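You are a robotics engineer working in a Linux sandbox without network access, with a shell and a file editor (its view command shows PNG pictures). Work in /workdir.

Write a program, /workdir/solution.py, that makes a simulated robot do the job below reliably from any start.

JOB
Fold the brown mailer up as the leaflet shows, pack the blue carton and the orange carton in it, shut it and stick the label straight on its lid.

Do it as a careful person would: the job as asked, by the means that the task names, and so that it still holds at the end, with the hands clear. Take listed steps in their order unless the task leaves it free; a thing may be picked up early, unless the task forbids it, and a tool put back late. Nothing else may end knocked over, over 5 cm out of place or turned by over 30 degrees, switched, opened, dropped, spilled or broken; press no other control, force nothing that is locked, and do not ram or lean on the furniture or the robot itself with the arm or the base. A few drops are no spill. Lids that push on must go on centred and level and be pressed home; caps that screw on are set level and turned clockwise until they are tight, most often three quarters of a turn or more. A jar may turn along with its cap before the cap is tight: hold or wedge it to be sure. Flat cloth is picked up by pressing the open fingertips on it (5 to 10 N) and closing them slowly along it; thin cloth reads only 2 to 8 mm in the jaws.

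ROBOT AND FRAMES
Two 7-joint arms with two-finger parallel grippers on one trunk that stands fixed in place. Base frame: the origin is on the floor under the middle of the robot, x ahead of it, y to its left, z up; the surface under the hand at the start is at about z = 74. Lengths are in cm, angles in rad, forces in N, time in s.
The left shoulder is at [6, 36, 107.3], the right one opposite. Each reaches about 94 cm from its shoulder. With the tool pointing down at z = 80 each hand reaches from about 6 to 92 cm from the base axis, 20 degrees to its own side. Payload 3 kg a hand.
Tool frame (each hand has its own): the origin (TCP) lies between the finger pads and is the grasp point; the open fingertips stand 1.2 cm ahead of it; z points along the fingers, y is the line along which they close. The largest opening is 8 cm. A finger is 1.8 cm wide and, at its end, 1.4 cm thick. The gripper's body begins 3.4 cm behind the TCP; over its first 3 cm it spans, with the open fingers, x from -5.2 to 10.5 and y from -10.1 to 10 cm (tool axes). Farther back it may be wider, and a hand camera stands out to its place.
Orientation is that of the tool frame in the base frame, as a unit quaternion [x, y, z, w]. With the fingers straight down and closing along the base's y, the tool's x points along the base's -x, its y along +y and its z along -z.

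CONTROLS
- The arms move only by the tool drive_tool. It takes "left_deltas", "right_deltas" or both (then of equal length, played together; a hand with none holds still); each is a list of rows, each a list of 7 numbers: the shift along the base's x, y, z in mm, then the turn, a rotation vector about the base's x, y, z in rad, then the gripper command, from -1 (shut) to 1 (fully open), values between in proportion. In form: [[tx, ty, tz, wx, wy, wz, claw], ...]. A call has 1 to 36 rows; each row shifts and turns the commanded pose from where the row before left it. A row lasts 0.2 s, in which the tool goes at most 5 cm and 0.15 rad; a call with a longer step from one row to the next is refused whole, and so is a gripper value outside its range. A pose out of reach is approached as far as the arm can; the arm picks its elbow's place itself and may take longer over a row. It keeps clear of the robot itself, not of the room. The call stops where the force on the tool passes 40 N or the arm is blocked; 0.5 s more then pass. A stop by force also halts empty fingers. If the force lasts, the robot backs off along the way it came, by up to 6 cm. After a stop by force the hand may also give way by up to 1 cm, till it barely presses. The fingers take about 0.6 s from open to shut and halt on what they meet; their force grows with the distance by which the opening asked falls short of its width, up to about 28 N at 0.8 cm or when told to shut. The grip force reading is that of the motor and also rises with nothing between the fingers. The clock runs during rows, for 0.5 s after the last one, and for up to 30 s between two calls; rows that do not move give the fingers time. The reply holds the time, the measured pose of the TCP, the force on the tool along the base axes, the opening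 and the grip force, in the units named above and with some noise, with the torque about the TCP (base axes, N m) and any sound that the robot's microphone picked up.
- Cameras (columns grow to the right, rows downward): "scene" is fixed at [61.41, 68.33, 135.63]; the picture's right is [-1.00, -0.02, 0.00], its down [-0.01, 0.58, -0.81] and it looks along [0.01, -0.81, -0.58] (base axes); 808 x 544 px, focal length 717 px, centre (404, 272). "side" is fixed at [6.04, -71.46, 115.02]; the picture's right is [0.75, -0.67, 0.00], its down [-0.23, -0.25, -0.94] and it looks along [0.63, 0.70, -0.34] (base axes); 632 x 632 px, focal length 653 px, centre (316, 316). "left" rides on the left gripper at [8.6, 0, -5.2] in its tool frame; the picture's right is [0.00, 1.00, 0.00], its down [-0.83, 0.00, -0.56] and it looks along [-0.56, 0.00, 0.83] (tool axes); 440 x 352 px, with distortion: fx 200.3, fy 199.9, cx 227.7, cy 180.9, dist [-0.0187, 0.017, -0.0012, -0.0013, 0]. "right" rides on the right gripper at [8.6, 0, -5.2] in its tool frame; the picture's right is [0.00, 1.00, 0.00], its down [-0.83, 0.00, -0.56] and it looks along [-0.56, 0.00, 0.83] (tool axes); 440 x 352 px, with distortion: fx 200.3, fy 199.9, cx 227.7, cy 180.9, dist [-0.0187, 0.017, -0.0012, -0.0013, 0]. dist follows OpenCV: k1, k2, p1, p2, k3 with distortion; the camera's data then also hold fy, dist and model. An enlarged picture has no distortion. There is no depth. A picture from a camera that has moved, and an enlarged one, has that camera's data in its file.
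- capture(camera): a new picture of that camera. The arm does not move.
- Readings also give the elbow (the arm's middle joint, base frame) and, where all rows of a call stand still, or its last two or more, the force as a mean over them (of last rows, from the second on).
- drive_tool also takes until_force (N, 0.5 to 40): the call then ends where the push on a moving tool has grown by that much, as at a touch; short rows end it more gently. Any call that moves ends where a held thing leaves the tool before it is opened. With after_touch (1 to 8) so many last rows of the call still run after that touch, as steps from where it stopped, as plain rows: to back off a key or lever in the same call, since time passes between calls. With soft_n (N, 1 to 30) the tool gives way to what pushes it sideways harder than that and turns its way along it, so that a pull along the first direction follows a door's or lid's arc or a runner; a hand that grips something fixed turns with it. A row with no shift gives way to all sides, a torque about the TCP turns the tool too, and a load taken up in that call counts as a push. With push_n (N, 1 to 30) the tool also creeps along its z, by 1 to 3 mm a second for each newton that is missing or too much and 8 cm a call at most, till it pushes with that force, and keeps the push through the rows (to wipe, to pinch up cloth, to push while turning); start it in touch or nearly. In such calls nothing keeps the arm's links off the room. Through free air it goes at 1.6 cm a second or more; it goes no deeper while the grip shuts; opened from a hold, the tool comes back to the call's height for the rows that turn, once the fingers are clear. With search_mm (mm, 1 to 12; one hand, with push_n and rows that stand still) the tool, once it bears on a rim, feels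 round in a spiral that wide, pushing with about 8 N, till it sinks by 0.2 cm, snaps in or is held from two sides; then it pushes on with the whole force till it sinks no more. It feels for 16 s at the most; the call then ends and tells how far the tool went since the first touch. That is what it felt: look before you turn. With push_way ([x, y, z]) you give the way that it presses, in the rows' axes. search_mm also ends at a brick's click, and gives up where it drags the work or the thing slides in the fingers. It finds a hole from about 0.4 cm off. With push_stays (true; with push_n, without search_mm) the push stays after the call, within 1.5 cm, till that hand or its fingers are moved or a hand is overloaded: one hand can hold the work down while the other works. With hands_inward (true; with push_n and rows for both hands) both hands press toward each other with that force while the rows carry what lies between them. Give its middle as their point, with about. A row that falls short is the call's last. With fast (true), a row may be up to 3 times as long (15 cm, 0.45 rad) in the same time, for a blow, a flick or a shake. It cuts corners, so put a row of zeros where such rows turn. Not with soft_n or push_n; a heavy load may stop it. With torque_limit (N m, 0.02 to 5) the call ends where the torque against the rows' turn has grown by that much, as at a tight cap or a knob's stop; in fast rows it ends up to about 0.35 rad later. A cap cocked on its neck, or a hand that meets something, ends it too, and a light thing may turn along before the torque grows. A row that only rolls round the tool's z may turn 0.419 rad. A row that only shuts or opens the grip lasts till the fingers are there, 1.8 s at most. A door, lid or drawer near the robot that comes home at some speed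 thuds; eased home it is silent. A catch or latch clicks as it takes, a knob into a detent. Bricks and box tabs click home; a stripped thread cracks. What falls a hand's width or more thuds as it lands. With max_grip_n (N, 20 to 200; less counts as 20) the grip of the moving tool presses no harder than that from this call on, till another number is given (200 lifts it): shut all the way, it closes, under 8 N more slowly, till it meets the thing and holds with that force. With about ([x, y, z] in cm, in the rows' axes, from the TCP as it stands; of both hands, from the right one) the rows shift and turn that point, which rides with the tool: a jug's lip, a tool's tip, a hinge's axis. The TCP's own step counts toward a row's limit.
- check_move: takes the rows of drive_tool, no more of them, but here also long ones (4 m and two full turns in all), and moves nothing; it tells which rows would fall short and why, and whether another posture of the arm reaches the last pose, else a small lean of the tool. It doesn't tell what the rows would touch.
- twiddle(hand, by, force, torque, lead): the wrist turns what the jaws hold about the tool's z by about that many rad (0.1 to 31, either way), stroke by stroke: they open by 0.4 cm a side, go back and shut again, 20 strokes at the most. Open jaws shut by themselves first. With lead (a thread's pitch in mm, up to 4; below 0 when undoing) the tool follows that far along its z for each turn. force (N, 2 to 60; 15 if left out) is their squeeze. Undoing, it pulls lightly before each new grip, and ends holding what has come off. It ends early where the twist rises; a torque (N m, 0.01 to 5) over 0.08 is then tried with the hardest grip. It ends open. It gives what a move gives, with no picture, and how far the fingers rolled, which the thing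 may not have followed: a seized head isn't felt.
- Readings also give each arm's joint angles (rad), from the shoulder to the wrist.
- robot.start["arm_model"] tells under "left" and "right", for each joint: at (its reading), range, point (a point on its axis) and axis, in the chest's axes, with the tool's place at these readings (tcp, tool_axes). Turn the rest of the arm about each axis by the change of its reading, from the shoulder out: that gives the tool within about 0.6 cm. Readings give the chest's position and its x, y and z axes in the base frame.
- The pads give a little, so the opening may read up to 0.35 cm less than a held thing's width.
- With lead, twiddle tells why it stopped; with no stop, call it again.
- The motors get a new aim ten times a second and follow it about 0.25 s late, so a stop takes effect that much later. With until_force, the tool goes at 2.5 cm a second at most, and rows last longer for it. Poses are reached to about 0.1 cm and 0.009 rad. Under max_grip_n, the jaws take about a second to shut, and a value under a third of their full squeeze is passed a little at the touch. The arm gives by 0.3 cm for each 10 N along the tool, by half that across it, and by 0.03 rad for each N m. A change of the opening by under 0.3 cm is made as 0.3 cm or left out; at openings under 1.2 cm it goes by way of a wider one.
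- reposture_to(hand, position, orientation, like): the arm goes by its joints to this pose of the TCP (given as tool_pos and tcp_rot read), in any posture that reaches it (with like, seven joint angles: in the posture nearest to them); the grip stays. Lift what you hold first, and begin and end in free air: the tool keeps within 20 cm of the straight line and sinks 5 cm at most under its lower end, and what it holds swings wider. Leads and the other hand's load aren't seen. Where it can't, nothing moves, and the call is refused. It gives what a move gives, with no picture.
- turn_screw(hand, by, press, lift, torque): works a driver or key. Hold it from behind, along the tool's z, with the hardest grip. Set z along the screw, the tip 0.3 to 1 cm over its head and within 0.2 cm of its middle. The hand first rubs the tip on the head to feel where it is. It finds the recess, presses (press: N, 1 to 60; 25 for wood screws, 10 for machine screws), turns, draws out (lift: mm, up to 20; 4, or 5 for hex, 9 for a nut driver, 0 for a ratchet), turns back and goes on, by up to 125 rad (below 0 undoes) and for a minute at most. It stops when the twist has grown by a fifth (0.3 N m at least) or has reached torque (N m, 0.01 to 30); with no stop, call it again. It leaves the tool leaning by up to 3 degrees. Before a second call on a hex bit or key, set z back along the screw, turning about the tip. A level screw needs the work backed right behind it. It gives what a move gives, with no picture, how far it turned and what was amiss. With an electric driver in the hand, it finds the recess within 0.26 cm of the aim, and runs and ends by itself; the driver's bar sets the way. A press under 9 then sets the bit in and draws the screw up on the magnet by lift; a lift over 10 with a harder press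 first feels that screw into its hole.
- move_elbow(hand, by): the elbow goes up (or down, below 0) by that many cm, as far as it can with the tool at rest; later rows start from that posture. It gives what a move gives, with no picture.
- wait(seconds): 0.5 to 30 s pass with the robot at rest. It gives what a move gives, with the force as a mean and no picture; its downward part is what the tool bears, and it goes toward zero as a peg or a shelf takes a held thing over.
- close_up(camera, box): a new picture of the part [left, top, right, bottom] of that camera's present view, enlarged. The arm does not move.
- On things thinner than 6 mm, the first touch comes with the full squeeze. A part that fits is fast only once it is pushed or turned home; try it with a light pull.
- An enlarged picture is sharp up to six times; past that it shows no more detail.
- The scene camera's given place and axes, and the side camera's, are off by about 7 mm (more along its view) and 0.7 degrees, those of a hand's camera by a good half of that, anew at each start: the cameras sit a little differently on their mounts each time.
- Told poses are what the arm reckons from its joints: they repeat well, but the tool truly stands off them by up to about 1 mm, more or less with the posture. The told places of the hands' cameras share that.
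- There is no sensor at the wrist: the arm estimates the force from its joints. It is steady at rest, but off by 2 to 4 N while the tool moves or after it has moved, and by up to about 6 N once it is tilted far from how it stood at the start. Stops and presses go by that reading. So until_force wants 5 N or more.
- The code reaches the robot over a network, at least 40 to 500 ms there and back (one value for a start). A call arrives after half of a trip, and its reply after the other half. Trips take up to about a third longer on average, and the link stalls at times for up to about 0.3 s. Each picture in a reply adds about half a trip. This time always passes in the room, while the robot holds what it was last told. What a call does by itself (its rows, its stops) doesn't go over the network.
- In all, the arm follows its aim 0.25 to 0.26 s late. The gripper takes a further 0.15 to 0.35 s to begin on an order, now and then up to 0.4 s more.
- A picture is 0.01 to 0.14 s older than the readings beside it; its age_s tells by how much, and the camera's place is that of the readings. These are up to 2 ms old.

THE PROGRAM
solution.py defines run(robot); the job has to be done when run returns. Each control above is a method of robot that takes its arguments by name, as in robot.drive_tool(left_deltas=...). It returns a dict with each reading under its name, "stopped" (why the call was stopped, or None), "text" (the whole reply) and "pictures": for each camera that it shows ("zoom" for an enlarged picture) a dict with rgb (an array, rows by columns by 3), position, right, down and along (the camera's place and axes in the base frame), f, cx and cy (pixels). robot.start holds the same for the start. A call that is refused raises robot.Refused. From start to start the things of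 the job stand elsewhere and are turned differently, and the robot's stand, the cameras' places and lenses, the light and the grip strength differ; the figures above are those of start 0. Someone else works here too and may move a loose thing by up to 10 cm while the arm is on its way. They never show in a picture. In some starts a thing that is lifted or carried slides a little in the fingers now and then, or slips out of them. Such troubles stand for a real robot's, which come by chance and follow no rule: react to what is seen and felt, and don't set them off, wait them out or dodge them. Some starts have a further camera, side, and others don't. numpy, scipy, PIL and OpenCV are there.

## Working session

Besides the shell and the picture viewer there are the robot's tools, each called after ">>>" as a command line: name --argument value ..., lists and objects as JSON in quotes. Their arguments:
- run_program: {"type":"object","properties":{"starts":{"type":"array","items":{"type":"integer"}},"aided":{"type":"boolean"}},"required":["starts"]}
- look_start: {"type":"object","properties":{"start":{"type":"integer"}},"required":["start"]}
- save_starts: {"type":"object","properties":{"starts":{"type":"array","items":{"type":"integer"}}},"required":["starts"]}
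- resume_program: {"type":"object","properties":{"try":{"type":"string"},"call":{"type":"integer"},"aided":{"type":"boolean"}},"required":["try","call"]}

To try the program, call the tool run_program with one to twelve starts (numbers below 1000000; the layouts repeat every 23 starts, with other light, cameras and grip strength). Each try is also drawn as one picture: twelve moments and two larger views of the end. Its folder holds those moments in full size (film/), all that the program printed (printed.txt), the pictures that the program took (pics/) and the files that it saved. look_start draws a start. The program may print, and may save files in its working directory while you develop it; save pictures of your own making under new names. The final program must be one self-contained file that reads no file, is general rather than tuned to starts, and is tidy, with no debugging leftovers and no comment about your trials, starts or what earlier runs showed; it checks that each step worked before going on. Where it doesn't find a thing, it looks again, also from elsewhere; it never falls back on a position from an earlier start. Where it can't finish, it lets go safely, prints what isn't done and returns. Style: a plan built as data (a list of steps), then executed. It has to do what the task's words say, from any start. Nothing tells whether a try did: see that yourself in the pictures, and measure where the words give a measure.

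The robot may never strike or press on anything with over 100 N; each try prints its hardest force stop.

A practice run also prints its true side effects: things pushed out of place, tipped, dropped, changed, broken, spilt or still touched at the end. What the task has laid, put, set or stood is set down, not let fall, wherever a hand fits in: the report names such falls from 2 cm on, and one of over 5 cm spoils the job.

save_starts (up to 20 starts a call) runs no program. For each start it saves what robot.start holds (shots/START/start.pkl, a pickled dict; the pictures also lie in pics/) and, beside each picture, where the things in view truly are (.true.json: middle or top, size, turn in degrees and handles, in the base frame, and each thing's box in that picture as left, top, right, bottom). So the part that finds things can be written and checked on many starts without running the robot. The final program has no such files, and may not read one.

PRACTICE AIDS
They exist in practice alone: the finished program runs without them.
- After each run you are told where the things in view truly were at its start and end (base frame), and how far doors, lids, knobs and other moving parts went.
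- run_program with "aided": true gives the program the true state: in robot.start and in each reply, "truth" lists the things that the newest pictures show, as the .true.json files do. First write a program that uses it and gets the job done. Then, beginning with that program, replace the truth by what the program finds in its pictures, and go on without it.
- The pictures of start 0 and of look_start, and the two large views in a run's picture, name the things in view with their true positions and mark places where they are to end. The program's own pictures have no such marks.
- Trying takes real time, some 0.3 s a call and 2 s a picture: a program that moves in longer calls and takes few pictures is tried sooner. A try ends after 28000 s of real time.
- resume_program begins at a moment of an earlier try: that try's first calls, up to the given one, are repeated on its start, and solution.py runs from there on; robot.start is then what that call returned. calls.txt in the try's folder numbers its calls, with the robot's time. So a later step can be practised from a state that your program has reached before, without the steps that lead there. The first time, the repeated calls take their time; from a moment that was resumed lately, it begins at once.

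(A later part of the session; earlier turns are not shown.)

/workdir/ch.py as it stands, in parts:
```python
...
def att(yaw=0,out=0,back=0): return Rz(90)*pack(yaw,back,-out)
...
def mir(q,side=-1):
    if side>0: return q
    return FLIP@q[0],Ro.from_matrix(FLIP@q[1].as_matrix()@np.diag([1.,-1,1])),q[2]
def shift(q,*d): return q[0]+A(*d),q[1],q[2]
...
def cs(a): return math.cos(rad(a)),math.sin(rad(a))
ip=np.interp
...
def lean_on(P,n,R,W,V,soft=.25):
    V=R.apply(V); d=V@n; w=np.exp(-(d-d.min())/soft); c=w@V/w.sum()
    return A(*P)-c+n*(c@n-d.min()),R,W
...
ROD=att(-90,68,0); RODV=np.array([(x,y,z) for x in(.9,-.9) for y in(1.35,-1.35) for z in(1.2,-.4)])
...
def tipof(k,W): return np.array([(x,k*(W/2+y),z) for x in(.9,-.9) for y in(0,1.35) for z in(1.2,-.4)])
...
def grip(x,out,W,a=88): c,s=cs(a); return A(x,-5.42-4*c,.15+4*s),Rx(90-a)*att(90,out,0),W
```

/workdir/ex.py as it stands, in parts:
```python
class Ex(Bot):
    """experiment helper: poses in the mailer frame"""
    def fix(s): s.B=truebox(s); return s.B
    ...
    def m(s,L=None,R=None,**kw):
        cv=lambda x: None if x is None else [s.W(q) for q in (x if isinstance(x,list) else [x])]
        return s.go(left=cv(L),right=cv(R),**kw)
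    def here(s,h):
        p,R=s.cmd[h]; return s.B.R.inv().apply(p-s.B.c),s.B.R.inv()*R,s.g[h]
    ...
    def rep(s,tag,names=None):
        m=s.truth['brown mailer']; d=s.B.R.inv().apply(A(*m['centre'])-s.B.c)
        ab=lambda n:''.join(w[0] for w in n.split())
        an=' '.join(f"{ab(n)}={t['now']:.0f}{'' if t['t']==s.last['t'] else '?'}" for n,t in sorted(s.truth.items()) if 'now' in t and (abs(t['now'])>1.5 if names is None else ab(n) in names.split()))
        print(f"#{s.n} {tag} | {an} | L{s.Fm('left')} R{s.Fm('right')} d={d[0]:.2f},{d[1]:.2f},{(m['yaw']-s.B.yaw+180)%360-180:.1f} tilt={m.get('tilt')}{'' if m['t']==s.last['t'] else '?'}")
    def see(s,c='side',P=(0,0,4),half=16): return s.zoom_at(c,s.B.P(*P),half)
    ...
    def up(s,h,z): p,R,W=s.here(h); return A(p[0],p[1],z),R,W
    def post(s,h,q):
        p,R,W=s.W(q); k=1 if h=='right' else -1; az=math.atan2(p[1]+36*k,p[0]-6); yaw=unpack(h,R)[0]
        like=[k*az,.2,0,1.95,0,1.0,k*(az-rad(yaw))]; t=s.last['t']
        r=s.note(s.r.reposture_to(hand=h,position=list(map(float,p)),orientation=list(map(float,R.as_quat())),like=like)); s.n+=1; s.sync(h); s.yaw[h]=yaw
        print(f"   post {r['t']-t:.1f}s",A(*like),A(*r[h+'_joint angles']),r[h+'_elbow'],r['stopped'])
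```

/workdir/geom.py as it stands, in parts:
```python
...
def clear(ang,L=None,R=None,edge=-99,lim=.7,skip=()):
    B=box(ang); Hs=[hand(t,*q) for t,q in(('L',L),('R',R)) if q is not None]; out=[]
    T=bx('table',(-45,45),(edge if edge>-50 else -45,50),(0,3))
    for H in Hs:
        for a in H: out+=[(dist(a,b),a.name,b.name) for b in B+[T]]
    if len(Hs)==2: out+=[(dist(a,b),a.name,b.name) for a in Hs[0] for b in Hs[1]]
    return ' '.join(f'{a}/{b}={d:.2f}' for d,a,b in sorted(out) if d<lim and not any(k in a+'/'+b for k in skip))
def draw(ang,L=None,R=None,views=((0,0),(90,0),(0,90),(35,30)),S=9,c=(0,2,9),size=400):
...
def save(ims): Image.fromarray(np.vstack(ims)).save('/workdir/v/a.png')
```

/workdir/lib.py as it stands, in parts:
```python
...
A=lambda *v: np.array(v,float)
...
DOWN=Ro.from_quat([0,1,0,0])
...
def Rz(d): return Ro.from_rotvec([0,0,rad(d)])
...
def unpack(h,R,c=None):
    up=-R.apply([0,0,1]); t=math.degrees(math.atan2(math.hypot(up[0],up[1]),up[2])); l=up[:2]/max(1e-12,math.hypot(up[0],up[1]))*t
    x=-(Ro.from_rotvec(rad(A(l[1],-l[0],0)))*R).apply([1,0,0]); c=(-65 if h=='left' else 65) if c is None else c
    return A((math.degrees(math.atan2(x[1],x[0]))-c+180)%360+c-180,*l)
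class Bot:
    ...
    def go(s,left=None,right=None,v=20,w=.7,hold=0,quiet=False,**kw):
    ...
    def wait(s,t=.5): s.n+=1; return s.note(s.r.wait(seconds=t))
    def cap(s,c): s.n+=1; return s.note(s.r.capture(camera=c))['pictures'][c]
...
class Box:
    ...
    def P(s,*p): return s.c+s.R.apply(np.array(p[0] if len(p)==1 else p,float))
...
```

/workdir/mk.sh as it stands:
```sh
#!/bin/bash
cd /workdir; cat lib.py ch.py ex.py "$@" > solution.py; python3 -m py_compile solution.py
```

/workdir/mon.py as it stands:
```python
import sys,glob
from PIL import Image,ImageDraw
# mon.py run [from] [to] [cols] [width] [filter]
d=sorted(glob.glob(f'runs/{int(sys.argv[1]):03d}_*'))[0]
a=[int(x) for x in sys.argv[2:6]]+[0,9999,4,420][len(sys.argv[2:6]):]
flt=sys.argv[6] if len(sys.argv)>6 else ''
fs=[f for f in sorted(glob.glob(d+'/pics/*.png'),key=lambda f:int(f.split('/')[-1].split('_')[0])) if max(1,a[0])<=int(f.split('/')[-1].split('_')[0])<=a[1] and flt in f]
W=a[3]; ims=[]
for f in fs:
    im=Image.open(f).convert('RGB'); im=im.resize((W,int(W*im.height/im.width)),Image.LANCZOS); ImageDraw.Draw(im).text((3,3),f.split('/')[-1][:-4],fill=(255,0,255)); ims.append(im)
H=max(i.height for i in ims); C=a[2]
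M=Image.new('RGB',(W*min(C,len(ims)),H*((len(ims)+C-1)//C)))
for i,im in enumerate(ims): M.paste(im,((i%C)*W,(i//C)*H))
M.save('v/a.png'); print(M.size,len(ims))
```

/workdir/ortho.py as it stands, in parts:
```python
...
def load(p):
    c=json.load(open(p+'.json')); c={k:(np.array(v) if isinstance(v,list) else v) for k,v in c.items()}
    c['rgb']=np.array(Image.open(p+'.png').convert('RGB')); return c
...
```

```bash
cd /workdir
python3 - <<'E'
import json,glob
t=json.load(open(glob.glob('shots/2/pics/*scene.true.json')[0]))
for x in (t if isinstance(t,list) else t['things']):
    if 'carton' in x['name'] or 'label' in x['name'] or 'inside' in x['name']: print(x)
E
cat >> ch.py <<'E'
# ---- wings, tuck, lid
LH=A(0,5.42,5.43)
def lidpt(l,x,r,d=0): c,s=cs(l); return LH+A(x,0,0)+r*A(0,-s,c)+d*A(0,-c,-s)
FRONT=1 if ROD.apply(Y)[1]<0 else -1
def wing(w,W=7.):
    l=ip(w,[-5,10,70,100,130],[-5,4,2,-6,-10]); c,s=cs(w); fwd=lidpt(l,0,0,1)-LH; n=s*X-c*fwd
    return lean_on(lidpt(l,7.75+3.2*c,6.6,3.2*s)+.15*n,n,ROD,W,tipof(FRONT,W),.5)
def squeeze(W,l=-6): q=wing(140); P=lidpt(l,0,6.6,W/2-.15); return A(q[0][0],P[1],q[0][2]),ROD,W
def tuck(t,W=7.):
    l=ip(t,[-5,10],[-5,4]); c,s=cs(t+l); n=A(0,c,s); p,R,W=lean_on(lidpt(l,0,10.45)+3.1*A(0,-s,c)+.15*n,n,ROD,W,tipof(FRONT,W),.5); p[0]=6.2; return p,R,W
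def straddle(l,t,lean,s=2.8,x=0):
    """back finger on the lid, front finger on the tuck"""
    R=att(90,0,lean); f=1 if R.apply(Y)[1]<0 else -1; c,sn=cs(t+l); n=A(0,c,sn); C=lidpt(l,x,10.45)+s*A(0,-sn,c)+.15*n; m=LH-lidpt(l,0,0,1); W=4.
    for i in range(30):
        p,R,W=lean_on(C,n,R,W,tipof(f,W),.3); gap=((p+R.apply(tipof(-f,W))-LH)@m).min()-.15; W=float(np.clip(W-gap,1,8))
    return lean_on(C,n,R,W,tipof(f,W),.3)
def strip(out=55,W=6.5): R=att(-90,out,0); return lean_on(A(8.75,-.6,5.5),Z,R,W,np.vstack([tipof(1,W),tipof(-1,W)]),.1)
E
cat > t6.py <<'E'
exec(open('lib.py').read()); exec(open('ch.py').read()); from geom import clear,draw,save
B=dict(fw=90,bw=90,rfe=90,rbe=90,lfe=90,lbe=90,row=90,rwt=90,riw=90,low=90,lwt=90,liw=90)
L=mir(grip(3,0,.3)); L=shift(L,0,0,-.3); sk=('Ltip+/fw','Ltip-/fw','Lshin+/fw','Lshin-/fw','Lroot+/fw','Lroot-/fw')
for w in (-15,0,30,60,90,110,130,140):
    l=ip(w,[-5,10,70,100,130],[-5,4,2,-6,-10]); print(w,wing(w)[0],clear(dict(B,l=l,rlw=max(w,0),llw=85),L,wing(w),skip=sk))
for W,w in((3.3,135),(2.4,148),(1.7,160)): print(W,squeeze(W)[0],clear(dict(B,l=-6,rlw=w,llw=85),L,squeeze(W),skip=sk))
for t in (-15,0,30,60,90,100): print(t,tuck(t)[0],clear(dict(B,l=ip(t,[-5,10],[-5,4]),rlw=85,llw=85,tf=max(t,0)),L,tuck(t),skip=sk))
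ims=[]; L=mir(strip())
for l,t,lean in((0,60,50),(10,80,40),(25,85,30),(45,90,15),(60,100,0),(66,105,0),(72,102,-3),(76,100,-5)):
    q=straddle(l,t,lean); a=dict(B,l=l,rlw=88,llw=88,tf=t); print(l,t,q[0],round(q[2],2),clear(a,L,q,lim=.5,skip=('lw/','Rtip+/tf','Rtip-/l')))
    if l in(0,25,66): ims.append(draw(a,L,q,views=((90,0),(0,0),(35,30)),S=11,size=380))
save(ims)
E
python3 t6.py
```

```text
{'name': 'blue carton', 'centre': [77.7, -18.1, 75.1], 'size': [4.6, 6.8, 2.2], 'yaw': 65.0, 'tilt': 0, 'foot_top_z': [74.0, 76.2], 'box': [188, 296, 238, 337]}
{'name': 'brown mailer inside', 'top': [59.3, -1.3, 74.3], 'size': [13.2, 8.1], 'yaw': -84.0}
{'name': 'orange carton', 'centre': [58.6, -36.2, 75.1], 'size': [4.6, 6.8, 2.2], 'yaw': 85.0, 'tilt': 0, 'foot_top_z': [74.0, 76.2], 'box': [227, 186, 274, 223]}
{'name': 'label', 'centre': [63.8, 31.1, 81.5], 'size': [5.0, 7.5, 0.0], 'yaw': -115.0, 'tilt': 0, 'foot_top_z': [81.5, 81.6], 'box': [482, 427, 556, 481]}
{'name': 'label feeder', 'centre': [67.9, 29.1, 77.7], 'size': [12.0, 11.8, 7.5], 'yaw': -115.0, 'tilt': 0, 'foot_top_z': [74.0, 81.5], 'box': [420, 413, 547, 544]}
-15 [10.8  11.95 11.96] Rshin-/rlw=0.07 Rroot-/rlw=0.58
0 [11.32 10.69 12.11] Rshin-/rlw=-0.24 Rtip-/rlw=-0.00
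30 [11.7   8.59 12.09] Rtip-/rlw=-0.00 Lbody/l=0.40 Rshin-/rlw=0.69
60 [10.98  7.21 11.91] Rtip-/rlw=0.00 Lbody/l=0.53
90 [ 9.35  6.78 12.13] Rtip-/rlw=0.00
110 [ 8.32  7.   12.37] Rtip-/rlw=0.00
130 [ 7.17  7.55 12.54] Rtip-/rlw=0.00
140 [ 6.62  7.84 12.56] Rtip-/rlw=0.00
3.3 [ 6.62  4.62 12.56] Rtip+/l=-0.15 Rtip+/rlw=0.14 Rtip-/rlw=0.29 Rshin+/l=0.53 Rshin+/rlw=0.63
2.4 [ 6.62  5.07 12.56] Rtip+/l=-0.15 Rtip+/rlw=0.11 Rtip-/rlw=0.46 Rshin+/l=0.53 Rshin+/rlw=0.67
1.7 [ 6.62  5.41 12.56] Rtip+/l=-0.15 Rtip+/rlw=0.08 Rtip-/rlw=0.50 Rshin+/l=0.53 Rshin+/rlw=0.66
-15 [ 6.2  12.58 18.25] Rshin-/tf=0.41
0 [ 6.2  10.93 19.06] Rshin-/tf=-0.10 Rtip-/tf=0.00
30 [ 6.2   8.09 19.56] Rtip-/tf=-0.00 Rshin-/tf=0.29 Lbody/l=0.31
60 [ 6.2   6.66 18.71] Rtip-/tf=-0.00 Lbody/l=0.31 Rshin-/tf=0.49
90 [ 6.2   5.68 17.11] Rtip-/tf=-0.00 Lbody/l=0.31 Lbody/tf=0.32 Rshin-/tf=0.61
100 [ 6.2   5.53 16.63] Lbody/tf=-0.49 Rtip-/tf=0.00 Lbody/l=0.31 Rshin-/tf=0.65
0 60 [ 0.    5.33 16.7 ] 3.59 Ltip-/llw=-0.18 Ltip+/lwt=0.00 Ltip-/lwt=0.00 Ltip+/low=0.17 Ltip-/low=0.17 Ltip+/fw=0.20 Ltip+/lfe=0.27 Ltip-/lbe=0.27 Ltip+/liw=0.36 Ltip-/liw=0.36
10 80 [ 0.    3.31 15.37] 4.43 Ltip-/llw=-0.12 Ltip+/lwt=0.00 Ltip-/lwt=0.00 Ltip+/low=0.17 Ltip-/low=0.17 Ltip+/fw=0.20 Ltip+/lfe=0.27 Ltip-/lbe=0.27 Ltip+/liw=0.36 Ltip-/liw=0.36
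25 85 [ 0.    1.13 13.84] 5.12 Ltip-/llw=-0.12 Ltip+/lwt=0.00 Ltip-/lwt=0.00 Ltip+/low=0.17 Ltip-/low=0.17 Ltip+/fw=0.20 Ltip+/lfe=0.27 Ltip-/lbe=0.27 Ltip-/l=0.36 Ltip+/liw=0.36 Ltip-/liw=0.36
45 90 [ 0.   -0.88 11.27] 6.05 Ltip-/llw=-0.11 Ltip-/l=-0.03 Ltip+/lwt=0.00 Ltip-/lwt=0.00 Ltip+/low=0.17 Ltip-/low=0.17 Ltip+/fw=0.20 Ltip+/lfe=0.27 Ltip-/lbe=0.27 Ltip+/liw=0.36 Ltip-/liw=0.36
60 100 [ 0.   -1.67  9.09] 6.27 Ltip-/llw=-0.11 Ltip-/l=-0.03 Ltip+/llw=-0.01 Ltip+/lwt=0.00 Ltip-/lwt=0.00 Ltip+/low=0.17 Ltip-/low=0.17 Ltip+/fw=0.20 Ltip+/lfe=0.27 Ltip-/lbe=0.27 Ltip+/liw=0.36 Ltip-/liw=0.36
66 105 [ 0.   -0.79  7.67] 8.0 Ltip+/llw=-0.01 Ltip+/lwt=0.00 Ltip-/lwt=0.00 Ltip-/llw=0.06 Ltip-/l=0.08 Ltip+/low=0.17 Ltip-/low=0.17 Ltip+/fw=0.20 Ltip+/lfe=0.27 Ltip-/lbe=0.27 Ltip+/liw=0.36 Ltip-/liw=0.36 Ltip+/tf=0.47
72 102 [ 0.   -1.08  6.82] 8.0 Ltip+/llw=-0.12 Rtip+/fw=-0.04 Ltip+/lwt=0.00 Ltip-/lwt=0.00 Ltip+/low=0.17 Ltip-/low=0.17 Ltip+/fw=0.20 Ltip-/llw=0.21 Ltip-/l=0.23 Ltip+/lfe=0.27 Ltip-/lbe=0.27 Ltip+/liw=0.36 Ltip-/liw=0.36 Ltip+/tf=0.47
76 100 [ 0.   -1.22  6.24] 8.0 Rtip+/fw=-0.41 Ltip+/llw=-0.09 Ltip+/lwt=0.00 Ltip-/lwt=0.00 Ltip+/low=0.17 Ltip-/low=0.17 Ltip+/fw=0.20 Ltip+/lfe=0.27 Ltip-/lbe=0.27 Ltip-/l=0.32 Ltip-/llw=0.33 Ltip+/l=0.34 Ltip+/liw=0.36 Ltip-/liw=0.36 Ltip+/tf=0.47
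```

View /workdir/v/a.png

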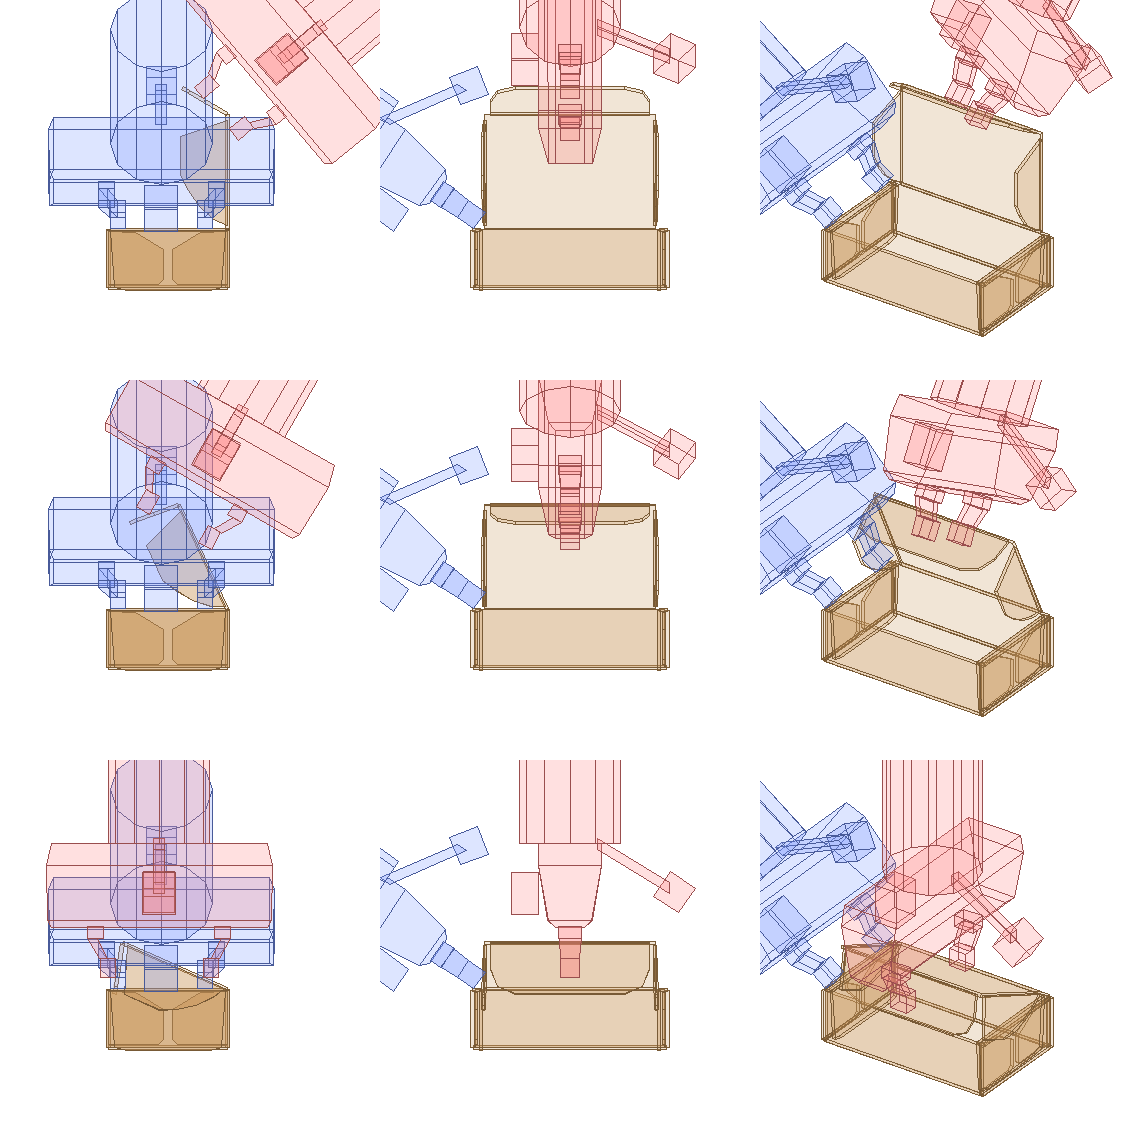

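```bash
cd /workdir; python3 - <<'E'
s=open('ch.py').read()
s=s.replace("return A(q[0][0],P[1],q[0][2]),ROD,W","return A(6.1,P[1],q[0][2]),ROD,W").replace("l=ip(t,[-5,10],[-5,4]); c,s=cs(t+l)","l=ip(t,[-5,10],[-5,6]); c,s=cs(t+l)").replace("[-5,4,2,-6,-10]","[-5,5,2,-6,-10]")
open('ch.py','w').write(s)
E
cat > s2.py <<'E'
def s_carry(b,h,c,yaw):
    q=b.here(h); k=h[0].upper(); b.m(**{k:shift(q,0,0,.3)},v=5); b.B=Box(c,yaw); b.m(**{k:[shift(q,0,0,.3),q]},v=10,w=.4); b.rep('carried')
def s_pack(b,name,x,push=None):
    t=b.truth[name]; c=A(*t['centre']); yaw=(t['yaw']+90+70)%180-70; R=Rz(yaw)*DOWN; up=A(0,0,1)
    g=A(c[0],c[1],76.0)
    b.go(right=[(g+20*up,R,7),(g+4*up,R,7)],v=25); b.go(right=(g,R,7),v=10); b.go(right=(g,R,3.9),hold=2); print(name,b.last['right_grip_width'],b.last['right_grasp_force'])
    q=(A(x,-.1,2.32),att(0),3.9); b.go(right=(g+22*up,R),v=20)
    b.m(R=[shift(q,0,-3,22),shift(q,0,-.4,7)],v=22); b.m(R=q,v=8); b.m(R=(None,None,5.3),hold=2); b.m(R=shift(b.here('right'),0,0,2),v=10)
    if push is not None:
        b.m(R=[(A(x+4.3,-.1,4.3),att(0),0),(A(x+4.3,-.1,2.5),att(0),0),(A(push+3.65,-.1,2.5),att(0),0),(A(push+4.1,-.1,2.5),att(0),0)],v=8)
    b.m(R=[b.up('right',8),shift(b.up('right',22),0,-3,0)],v=20); b.cap('right'); print(name,b.B.R.inv().apply(A(*b.truth[name]['centre'])-b.B.c),b.truth[name]['yaw']-b.B.yaw); b.rep('packed')
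def s_wing(b,side,look=lambda:0,with_tuck=False):
    h,o=('right','left')[::side]; k,j=h[0].upper(),o[0].upper(); b.fix()
    M=lambda way=None,hw=None,**kw: b.m(**{k:way and [mir(q,side) for q in way],j:hw and [mir(q,-side) for q in hw]},**kw)
    g=shift(grip(3,0,7),0,0,-.45); q=wing(-25)
    M([(A(26,6,22),att(0,20),7),shift(q,8,0,6),shift(q,4,0,0)],[(A(12,-10,20),att(90,0),7),shift(g,0,-2.5,6),shift(g,0,-2.5,0)],v=22)
    M(hw=[(g[0],g[1],1.5),(g[0],g[1],0)],v=5,hold=1); b.rep('pinched')
    M([q]+[wing(w) for w in np.linspace(0,135,10)],v=8); b.rep('135')
    M([squeeze(3.6),squeeze(1.9)],v=5,hold=8); look(); b.rep('squeezed')
    M([wing(130),wing(100),wing(70),shift(wing(70),3,0,0)],v=10); b.rep('wing')
    if with_tuck:
        q=tuck(-25); M([shift(q,8,0,0),q]+[tuck(t) for t in np.linspace(0,92,8)],v=10,hold=20); look(); b.rep('tuck')
        M([tuck(70),tuck(40),shift(tuck(40),8,0,3)],v=12); b.rep('tuck rest')
    M(hw=[(g[0],g[1],1.5),shift(g,0,-2.9,0),shift(g,0,-2.9,4),shift(g,0,-9,6),(A(20,-12,18),att(45,10),7)],v=12); look(); b.rep('free')
E
cat > e23.py <<'E'
def run(robot):
    b=Ex(robot); b.cap('side'); b.fix(); b.g['right']=0
    b.m(L=[b.up('left',14),mir((A(26,-2,22),att(0,15),4.5))])
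    s_carry(b,'right',(59,-5),-90); b.m(R=(None,None,3),hold=2); b.m(R=[shift(b.here('right'),2,0,6),(A(20,-8,20),att(30,10),7)]); b.post('right',(A(20,-8,22),att(0,0),7)); b.cap('scene'); b.fix()
    s_pack(b,'blue carton',-2.5,-4); s_pack(b,'orange carton',2.5)
    look=lambda:b.see('side',(0,2,9),18)
    s_wing(b,-1,look); b.post('left',mir((A(24,-8,22),att(0,10),7))); s_wing(b,1,look,True)
E
./mk.sh s1.py s2.py e23.py
```

```text
(no output)
```

>>> resume_program --try "058_start2" --call 156 --aided true

```text
start 2: the program ran to its end; ended at 389 s after 12 calls; force stops 0; side effects: pk mailer flap is still touched; picture: runs/059_start2/film.png
truly, at the start (base frame, cm): brown mailer middle [58.9, -1.4, 74.1], turned -84.0 degrees; blue carton middle [77.7, -18.1, 75.1], turned 65.0 degrees; brown mailer inside top [59.3, -1.3, 74.3], turned -84.0 degrees; orange carton middle [58.6, -36.2, 75.1], turned 85.0 degrees; label middle [63.8, 31.1, 81.5], turned -115.0 degrees; brown mailer right front ear middle [52.2, -13.0, 74.1], turned to -0.0 degrees (shut 90.0, open 0.0); brown mailer right inner wall middle [60.7, -18.7, 74.1], turned to 0.0 degrees (shut 90.0, open 0.0); brown mailer right wall top middle [60.4, -15.8, 74.1], turned to 0.0 degrees (shut 90.0, open 0.0); brown mailer right outer wall middle [60.1, -12.8, 74.1], turned to -0.0 degrees (shut 90.0, open 0.0); label feeder middle [67.9, 29.1, 77.7], turned -115.0 degrees; brown mailer front wall middle [50.9, -2.2, 74.1], turned to 0.0 degrees (shut 90.0, open 0.0); brown mailer right back ear middle [67.9, -11.3, 74.1], turned to 0.0 degrees (shut 90.0, open 0.0); brown mailer left inner wall middle [57.0, 15.9, 74.1], turned to 0.0 degrees (shut 90.0, open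 0.0); brown mailer back wall middle [66.9, -0.5, 74.1], turned to -0.0 degrees (shut 90.0, open 0.0); brown mailer left wall top middle [57.3, 13.0, 74.1], turned to 0.0 degrees (shut 90.0, open 0.0); brown mailer left back ear middle [65.6, 10.3, 74.1], turned to 0.0 degrees (shut 90.0, open 0.0)
truly, at the end (base frame, cm): brown mailer middle [58.9, -5.0, 74.3], turned -90.0 degrees; blue carton middle [77.7, -18.1, 75.1], turned 65.0 degrees; orange carton middle [58.6, -36.2, 75.1], turned 85.0 degrees; label middle [63.8, 31.1, 81.5], turned -115.0 degrees; brown mailer right lid wing middle [65.1, -14.6, 84.8], turned to 6.9 degrees (shut 90.0, open 0.0); brown mailer right back ear middle [62.0, -13.5, 76.7], turned to 89.5 degrees (shut 90.0, open 0.0); brown mailer back wall middle [64.3, -5.0, 76.8], turned to 90.9 degrees (shut 90.0, open 0.0); brown mailer lid middle [65.3, -5.0, 84.6], turned to -10.1 degrees (shut 90.0, open 0.0); brown mailer right wall top middle [59.1, -13.6, 79.6], turned to 79.1 degrees (shut 90.0, open 0.0); brown mailer right outer wall middle [59.0, -13.9, 76.9], turned to 89.6 degrees (shut 90.0, open 0.0); brown mailer right inner wall middle [59.0, -13.2, 77.1], turned to 100.0 degrees (shut 90.0, open 0.0); brown mailer tuck flap middle [66.7, -5.0, 92.0], turned to -1.3 degrees (shut 90.0, open 0.0); leaflet middle [98.5, -6.0, 87.3], turned -97.0 degrees; brown mailer left lid wing middle [65.3, 4.6, 84.7], turned to -1.3 degrees (shut 90.0, open 0.0); brown mailer front wall middle [53.6, -5.1, 77.0], turned to 89.3 degrees (shut 90.0, open 0.0); brown mailer left inner wall middle [59.0, 3.1, 77.0], turned to 88.8 degrees (shut 90.0, open 0.0)
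truly, parts that move: brown mailer right front ear turns from 90 (shut) to 0 (open) degrees: -0 at the start, -0 to -0 on the way, -0 at the end; brown mailer right inner wall turns from 90 (shut) to 0 (open) degrees: 0 at the start, 0 to 100 on the way, 100 at the end; brown mailer right wall top turns from 90 (shut) to 0 (open) degrees: 0 at the start, 0 to 79.3 on the way, 79.1 at the end; brown mailer right outer wall turns from 90 (shut) to 0 (open) degrees: -0 at the start, -0 to 89.6 on the way, 89.6 at the end; brown mailer front wall turns from 90 (shut) to 0 (open) degrees: 0 at the start, 0 to 89.3 on the way, 89.3 at the end; brown mailer right back ear turns from 90 (shut) to 0 (open) degrees: 0 at the start, 0 to 89.5 on the way, 89.5 at the end; brown mailer left inner wall turns from 90 (shut) to 0 (open) degrees: 0 at the start, 0 to 105.9 on the way, 88.8 at the end; brown mailer back wall turns from 90 (shut) to 0 (open) degrees: -0 at the start, -0 to 91.1 on the way, 90.9 at the end
#4 carried | bw=89 fw=89 lfe=89 liw=89 low=90? lwt=90 l=-8 rbe=90 riw=100 rlw=7 row=90 rwt=79 | L[-0.1  1.   0.4] R[ 0.7 -0.1  0.3] d=0.10,-0.00,0.0 tilt=1
   post 2.0s [0.24 0.2  0.   1.95 0.   1.   0.24] [ 0.36 -0.09 -0.12  2.49 -0.02  0.74  0.26] [11.5, -35.0, 139.5] None
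  STOP 387.9 stopped in row 2 (right hand): the arm was blocked (forearm on something outside); the commanded pose is now the measured one []
#10 abort | bw=91 fw=89 lfe=90? liw=89? low=90? lwt=90? l=-10 rbe=90 riw=100 rlw=7 row=90 rwt=79 | L[-0.4  1.  -0.1] R[ 0.4 -1.1  1.3] d=0.00,0.00,0.0 tilt=1
[0.881, -0.489, -0.548, 2.892, -0.084, 0.513, 0.735] [0.311, 0.986, -0.096, 1.295, 0.122, 0.845, 0.611]
```

```bash
cd /workdir
sed -i 's/(59,-5),-90/(58,3),-90/' e23.py; ./mk.sh s1.py s2.py e23.py
```

```text
(no output)
```

>>> resume_program --try "058_start2" --call 156 --aided true

```text
start 2: the program ran to its end; ended at 488 s after 51 calls; force stops 0; side effects: none; picture: runs/060_start2/film.png
truly, at the start (base frame, cm): brown mailer middle [58.9, -1.4, 74.1], turned -84.0 degrees; blue carton middle [77.7, -18.1, 75.1], turned 65.0 degrees; brown mailer inside top [59.3, -1.3, 74.3], turned -84.0 degrees; orange carton middle [58.6, -36.2, 75.1], turned 85.0 degrees; label middle [63.8, 31.1, 81.5], turned -115.0 degrees; brown mailer right front ear middle [52.2, -13.0, 74.1], turned to -0.0 degrees (shut 90.0, open 0.0); brown mailer right inner wall middle [60.7, -18.7, 74.1], turned to 0.0 degrees (shut 90.0, open 0.0); brown mailer right wall top middle [60.4, -15.8, 74.1], turned to 0.0 degrees (shut 90.0, open 0.0); brown mailer right outer wall middle [60.1, -12.8, 74.1], turned to -0.0 degrees (shut 90.0, open 0.0); label feeder middle [67.9, 29.1, 77.7], turned -115.0 degrees; brown mailer front wall middle [50.9, -2.2, 74.1], turned to 0.0 degrees (shut 90.0, open 0.0); brown mailer right back ear middle [67.9, -11.3, 74.1], turned to 0.0 degrees (shut 90.0, open 0.0); brown mailer left inner wall middle [57.0, 15.9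, 74.1], turned to 0.0 degrees (shut 90.0, open 0.0); brown mailer back wall middle [66.9, -0.5, 74.1], turned to -0.0 degrees (shut 90.0, open 0.0); brown mailer left wall top middle [57.3, 13.0, 74.1], turned to 0.0 degrees (shut 90.0, open 0.0); brown mailer left back ear middle [65.6, 10.3, 74.1], turned to 0.0 degrees (shut 90.0, open 0.0)
truly, at the end (base frame, cm): brown mailer middle [57.6, 2.9, 74.1], turned -90.0 degrees; blue carton middle [58.1, 7.2, 75.4], turned 90.0 degrees; brown mailer inside top [58.0, 2.9, 74.3], turned -90.0 degrees; orange carton middle [58.7, 0.4, 75.4], turned 89.0 degrees; label middle [63.8, 31.1, 81.5], turned -115.0 degrees; brown mailer right lid wing middle [60.9, -5.0, 84.8], turned to 84.9 degrees (shut 90.0, open 0.0); brown mailer tuck flap middle [61.6, 2.9, 91.9], turned to 27.6 degrees (shut 90.0, open 0.0); brown mailer lid middle [62.8, 2.9, 84.7], turned to 0.6 degrees (shut 90.0, open 0.0); brown mailer right wall top middle [57.6, -5.6, 79.5], turned to 78.8 degrees (shut 90.0, open 0.0); brown mailer left lid wing middle [61.0, 10.7, 84.8], turned to 84.8 degrees (shut 90.0, open 0.0); brown mailer left wall top middle [57.7, 11.4, 79.5], turned to 90.4 degrees (shut 90.0, open 0.0); brown mailer left front ear middle [54.6, 11.4, 76.7], turned to 89.5 degrees (shut 90.0, open 0.0); brown mailer right outer wall middle [57.6, -6.0, 76.8], turned to 89.6 degrees (shut 90.0, open 0.0); brown mailer right inner wall middle [57.6, -5.3, 77.0], turned to 100.3 degrees (shut 90.0, open 0.0); brown mailer left outer wall middle [57.7, 11.7, 76.8], turned to 89.5 degrees (shut 90.0, open 0.0); brown mailer left inner wall middle [57.7, 11.0, 76.8], turned to 88.8 degrees (shut 90.0, open 0.0)
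truly, parts that move: brown mailer right front ear turns from 90 (shut) to 0 (open) degrees: -0 at the start, -0 to -0 on the way, -0 at the end; brown mailer right inner wall turns from 90 (shut) to 0 (open) degrees: 0 at the start, 0 to 100.3 on the way, 100.3 at the end; brown mailer right wall top turns from 90 (shut) to 0 (open) degrees: 0 at the start, 0 to 79.2 on the way, 78.8 at the end; brown mailer right outer wall turns from 90 (shut) to 0 (open) degrees: -0 at the start, -0 to 89.6 on the way, 89.6 at the end; brown mailer front wall turns from 90 (shut) to 0 (open) degrees: 0 at the start, 0 to 89.7 on the way, 89.7 at the end; brown mailer right back ear turns from 90 (shut) to 0 (open) degrees: 0 at the start, 0 to 89.5 on the way, 89.5 at the end; brown mailer left inner wall turns from 90 (shut) to 0 (open) degrees: 0 at the start, 0 to 88.8 on the way, 88.8 at the end; brown mailer back wall turns from 90 (shut) to 0 (open) degrees: -0 at the start, -0 to 90.8 on the way, 90.8 at the end
n [-3.9 -0.2  1.4] 180.0
#19 packed | bw=89 fw=89 lfe=89 liw=89 low=90? lwt=90 l=-8 rbe=90? riw=100 rlw=7 row=90? rwt=79 | L[-0.6  0.4 -0.3] R[-0.4  0.2 -0.1] d=0.00,0.00,0.0 tilt=0
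orange carton 4.56 19.3
orange carton [ 2.4 -0.1  1.4] 180.0
#29 packed | bw=89 fw=89 lfe=90? liw=89? low=90? lwt=90 l=-8 rbe=90 riw=100 rlw=7 row=90 rwt=79 | L[ 0.4  0.6 -0.9] R[ 0.2 -0.5  0.3] d=0.00,0.00,0.0 tilt=0
#31 pinched | bw=89 fw=89 lfe=90 liw=89 low=90 lwt=90 l=-8? rbe=90 riw=100 rlw=7? row=90 rwt=79 | L[-1.6  1.1  0.5] R[-0.  -0.9 -0.1] d=-0.00,-0.20,0.0 tilt=0
#32 135 | bw=89 fw=89 lfe=89 liw=89? llw=123 low=90? lwt=90 l=-6 rbe=90 riw=100 rlw=7? row=90 rwt=79 | L[-3.2 -0.4  0.1] R[1.9 0.3 2. ] d=0.30,0.10,-3.0 tilt=1
#35 squeezed | bw=89 fw=89 lfe=89? liw=89 llw=150 low=90 lwt=90 l=-3 rbe=90 riw=100 rlw=7? row=90 rwt=79 | L[-4.1  1.   1.5] R[ 2.  -0.3  1.9] d=0.10,-0.10,-1.0 tilt=0
#36 wing | bw=89 fw=89 lfe=89 liw=89 llw=85 low=90 lwt=90 l=-3 rbe=90? riw=100 rlw=7? row=90 rwt=79 | L[-3.3  1.8  1.2] R[-0.4 -1.2  0.9] d=-0.00,-0.20,0.0 tilt=0
#38 free | bw=89 fw=89 lfe=89 liw=89 llw=85 low=90 lwt=90 l=-3 rbe=90? riw=100? rlw=7? row=90? rwt=79 | L[-1.4  2.2  0.6] R[-0.2  0.   0.6] d=-0.00,-0.20,0.0 tilt=0
   post 3.3s [0.2  0.2  0.   1.95 0.   1.   0.2 ] [-0.07 -0.13  0.24  2.54  0.31  0.72 -0.07] [9.8, 34.3, 139.7] None
#41 pinched | bw=89 fw=89 lfe=89 liw=89 llw=85 low=90 lwt=90 l=-3? rbe=90? riw=100 rlw=7 row=90 rwt=79 | L[-0.7  0.5 -1. ] R[-1.2 -0.  -0.1] d=-0.00,-0.20,0.0 tilt=0
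#42 135 | bw=89 fw=88 lfe=89 liw=89 llw=85? low=90 lwt=90 l=-5 rbe=90 riw=100? rlw=127 row=90? rwt=79 | L[-2.   2.1  1.4] R[ 1.5 -2.3  0.3] d=-0.30,0.10,2.0 tilt=1
#44 squeezed | bw=89? fw=89 lfe=89 liw=89 llw=85? low=90 lwt=90 l=-2 rbe=90 riw=100 rlw=152 row=90 rwt=79 | L[-0.6  0.1 -0.2] R[-0.5 -1.4  1. ] d=-0.00,-0.10,0.0 tilt=1
#45 wing | bw=89 fw=89 lfe=89 liw=89 llw=85 low=90 lwt=90 l=-2? rbe=90? riw=100 rlw=85 row=90 rwt=79 | L[-0.1 -1.2 -1.3] R[-2.6  0.7  2.1] d=-0.00,-0.20,0.0 tilt=0
#48 tuck | bw=90 fw=90 lfe=90 liw=89 llw=85 low=90 lwt=90 l=6 rbe=90? riw=100 rlw=85 row=90? rwt=79? tf=52 | L[-2.2 -6.6 -0. ] R[-0.5 14.3 27.8] d=0.10,-0.40,-1.0 tilt=3
#49 tuck rest | bw=91 fw=90 lfe=90 liw=89 llw=85 low=90 lwt=90 rbe=90? riw=100 rlw=85? row=90 rwt=79 tf=52? | L[-0.2  0.6 -1.3] R[-2.5  0.7  0.6] d=-0.00,-0.20,0.0 tilt=1
#51 free | bw=91? fw=90? lfe=90 liw=89 llw=85 low=90 lwt=90 rbe=90? riw=100 rlw=85 row=90 rwt=79 tf=28 | L[0.  0.2 0. ] R[-1.8  0.8  1. ] d=-0.00,-0.20,0.0 tilt=0
```

```bash
cd /workdir; python3 mon.py 60 1 999 3 520 zoom; ls runs/060_start2/pics | tr '\n' ' ' | cut -c1-600
```

```text
(1560, 1040) 5
204_side.json 204_side.png 211_scene.json 211_scene.png 223_right.json 223_right.png 233_right.json 233_right.png 239_side.json 239_side.png 240_zoom.json 240_zoom.png 243_zoom.json 243_zoom.png 250_zoom.json 250_zoom.png 254_zoom.json 254_zoom.png 258_zoom.json 258_zoom.png 
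```

View /workdir/v/a.png

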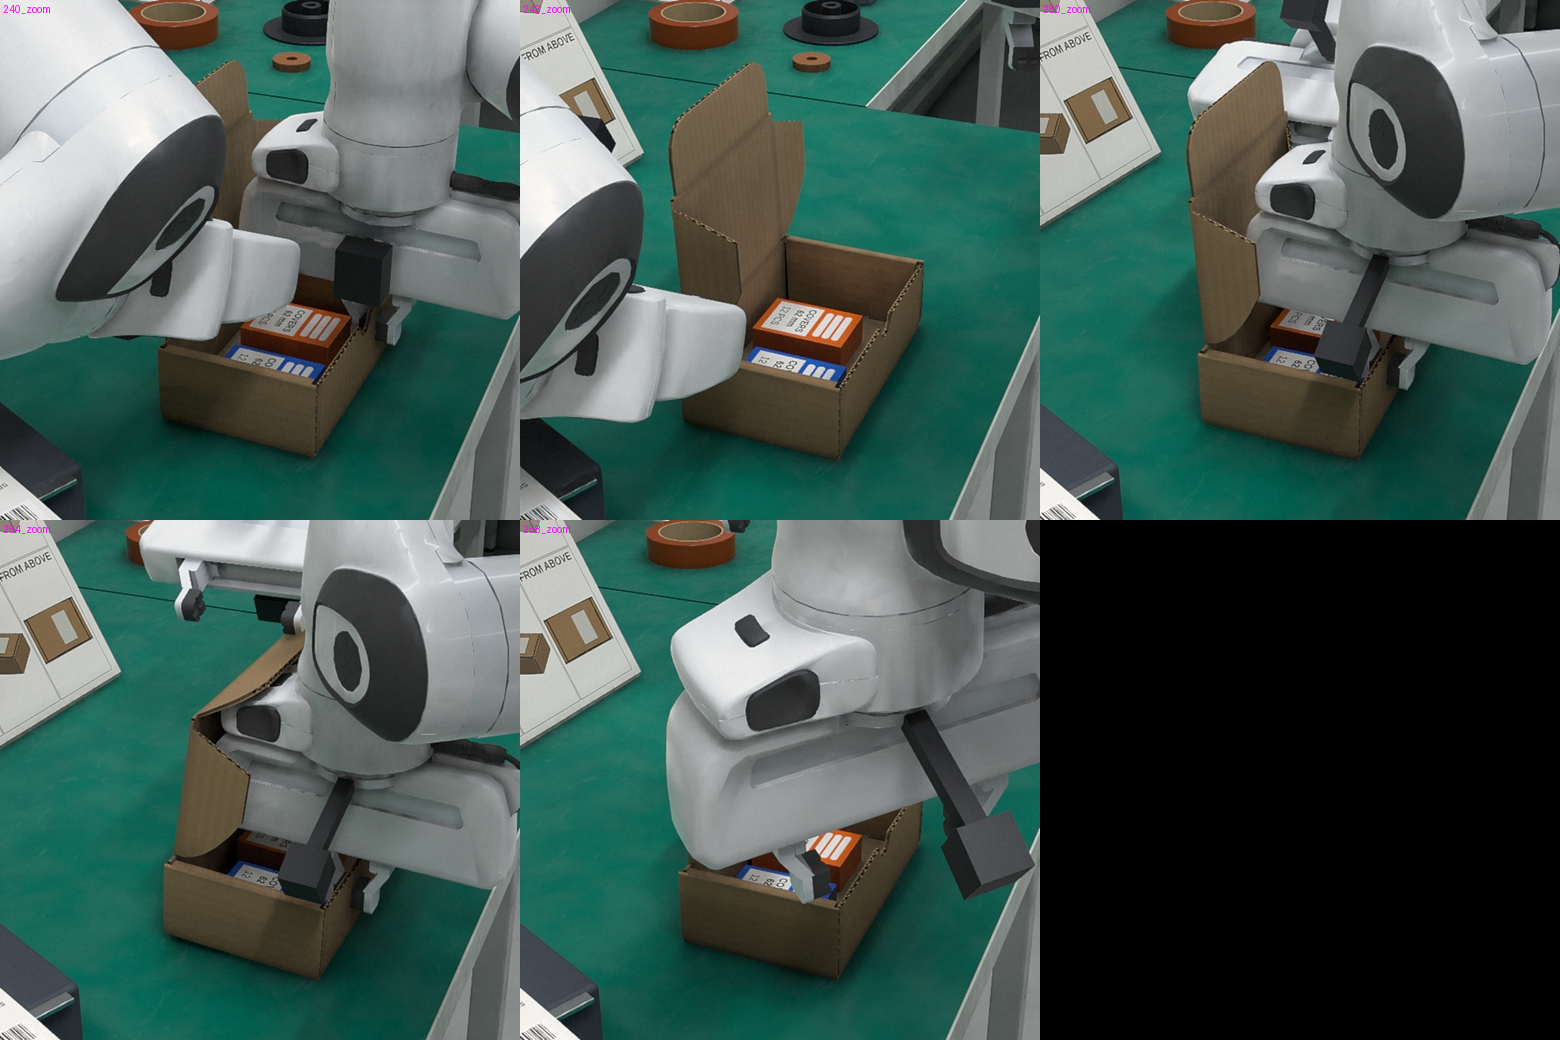

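```bash
cd /workdir
cat >> ch.py <<'E'
def steer(l,t,r=5.,s=2.7,lean=None):
    """front fingertip on the tuck at s, back fingertip on the lid at r (or hovering, given lean)"""
    c,sn=cs(t+l); C=lidpt(l,0,10.45)+s*A(0,-sn,c)+.15*A(0,c,sn); D=lidpt(l,0,r,-.15)-C; W=np.linalg.norm(D)
    if lean is None: lean=math.degrees(math.atan2(-D[2],D[1]))
    c,sn=cs(lean); return C+W/2*A(0,c,-sn)+1.2*A(0,sn,c),att(90,0,lean),W
E
cat >> s2.py <<'E'
def s_close(b,side=-1,look=lambda:0):
    h='right' if side>0 else 'left'; k=h[0].upper(); b.fix(); M=lambda way,**kw: b.m(**{k:[mir(q,side) for q in way]},**kw)
    rep=lambda t:b.rep(t,'l tf llw rlw fw bw'); R=att(90,0,0)
    M([(A(8,-3,26),R,8),(A(0,4.3,23.5),R,8),(A(0,4.3,17.5),R,8)],v=20); rep('over')
    M([(A(0,4.3,16.6),R,8),(A(0,3.5,14.6),R,8),(A(0,2.5,12.7),R,8)],v=4,hold=8); look(); rep('pressed')
    M([(A(0,3.3,15),R,8),(A(0,3.3,21),R,8)],v=12); rep('rest')
    M([steer(0,30,lean=18)]+[steer(l,t,lean=18) for l,t in((0,45),(3,60),(7,72),(12,83))],v=7); rep('12')
    for L in((18,24,30),(36,42)): M([steer(l,85,lean=18) for l in L],v=6); rep(L[-1])
    look()
    for L in(((46,87),(50,90)),((54,94),(58,99)),((62,103),(65,105))): M([steer(*x) for x in L],v=4); rep(L[-1])
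    look(); M([steer(68,104),steer(72,101)],v=3); rep(72); look()
    R=att(90,0,0); M([(lidpt(l,0,5,-.15)+A(0,-4,1.2),R,8) for l in(72,72,76,80)],v=5); rep(80)
    M([b.up(h,11),(A(0,-3,11),R,0)],v=12,hold=2); rep('off')
    M([(A(0,-3,6.75),R,0)],v=5,hold=3); rep('down'); M([(A(0,-3,12),R,0),(A(12,-8,22),R,0)],v=15); rep('free'); look(); b.wait(10); rep('later')
E
cat > e24.py <<'E'
def run(robot):
    b=Ex(robot); b.cap('side'); b.fix(); b.m(R=(A(28,4,24),att(0,20),7)); b.post('right',(A(26,-8,22),att(0,0),7))
    s_close(b,-1,lambda:b.see('side',(0,0,8),14))
E
cat > t7.py <<'E'
exec(open('lib.py').read()); exec(open('ch.py').read()); from geom import clear,draw,save
B=dict(fw=90,bw=90,rfe=90,rbe=90,lfe=90,lbe=90,row=90,rwt=90,riw=90,low=90,lwt=90,liw=90,rlw=90,llw=90)
for l,t,lean in((0,45,18),(12,83,18),(30,85,18),(42,85,18),(42,85,None),(50,90,None),(58,99,None),(65,105,None),(72,101,None)):
    q=steer(l,t,lean=lean); print(l,t,q[0],round(q[2],2),unpack('right',Rz(-90)*q[1]),clear(dict(B,l=l,tf=t),None,q,lim=.6), 'tip',(lidpt(l,0,10.45)+4.75*A(0,-cs(l+t)[1],cs(l+t)[0]))[1:])
E
python3 t7.py; ./mk.sh s1.py s2.py e24.py; tail -1 runs/060_start2/calls.txt
```

```text
0 45 [ 0.    7.66 17.84] 7.72 [90. 18. -0.] Rtip+/tf=-0.10 tip [ 2.06 19.24]
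12 83 [ 0.    4.04 15.69] 6.56 [90. 18. -0.] Rtip+/tf=0.00 tip [-1.48 15.24]
30 85 [ 0.    1.14 13.61] 6.48 [90. 18. -0.] Rtip+/tf=-0.00 tip [-4.11 12.47]
42 85 [ 0.   -0.37 11.83] 6.48 [90. 18. -0.] Rtip+/tf=0.00 Rtip-/l=0.42 tip [-5.37 10.34]
42 85 [ 0.   -0.36 11.58] 6.48 [90.   22.15 -0.  ] Rtip+/tf=-0.00 Rtip-/l=-0.00 tip [-5.37 10.34]
50 90 [ 0.   -1.1  10.64] 6.28 [90.   13.03 -0.  ] Rtip+/tf=0.00 Rtip-/l=0.00 tip [-5.64  8.51]
58 99 [ 0.   -1.62  9.57] 5.9 [90.    3.24 -0.  ] Rtip-/l=-0.00 Rtip+/tf=0.00 tip [-5.3  6.6]
65 105 [ 0.   -1.96  8.64] 5.64 [90.   -4.74  0.  ] Rtip-/l=-0.00 Rtip+/tf=0.00 tip [-4.88  5.17]
72 101 [ 0.   -2.37  7.74] 5.82 [ 90.  -11.1  -0. ] Rtip-/l=-0.00 Rtip+/tf=0.00 Rtip+/fw=0.39 tip [-5.1   3.94]
207 487.8 s close_up
```

```bash
cd /workdir; sed -i 's/((54,94),(58,99)),((62,103),(65,105))/((54,95),(58,102)),((62,108),(65,107))/; s/lean=18/lean=20/g' s2.py; ./mk.sh s1.py s2.py e24.py
```

```text
(no output)
```

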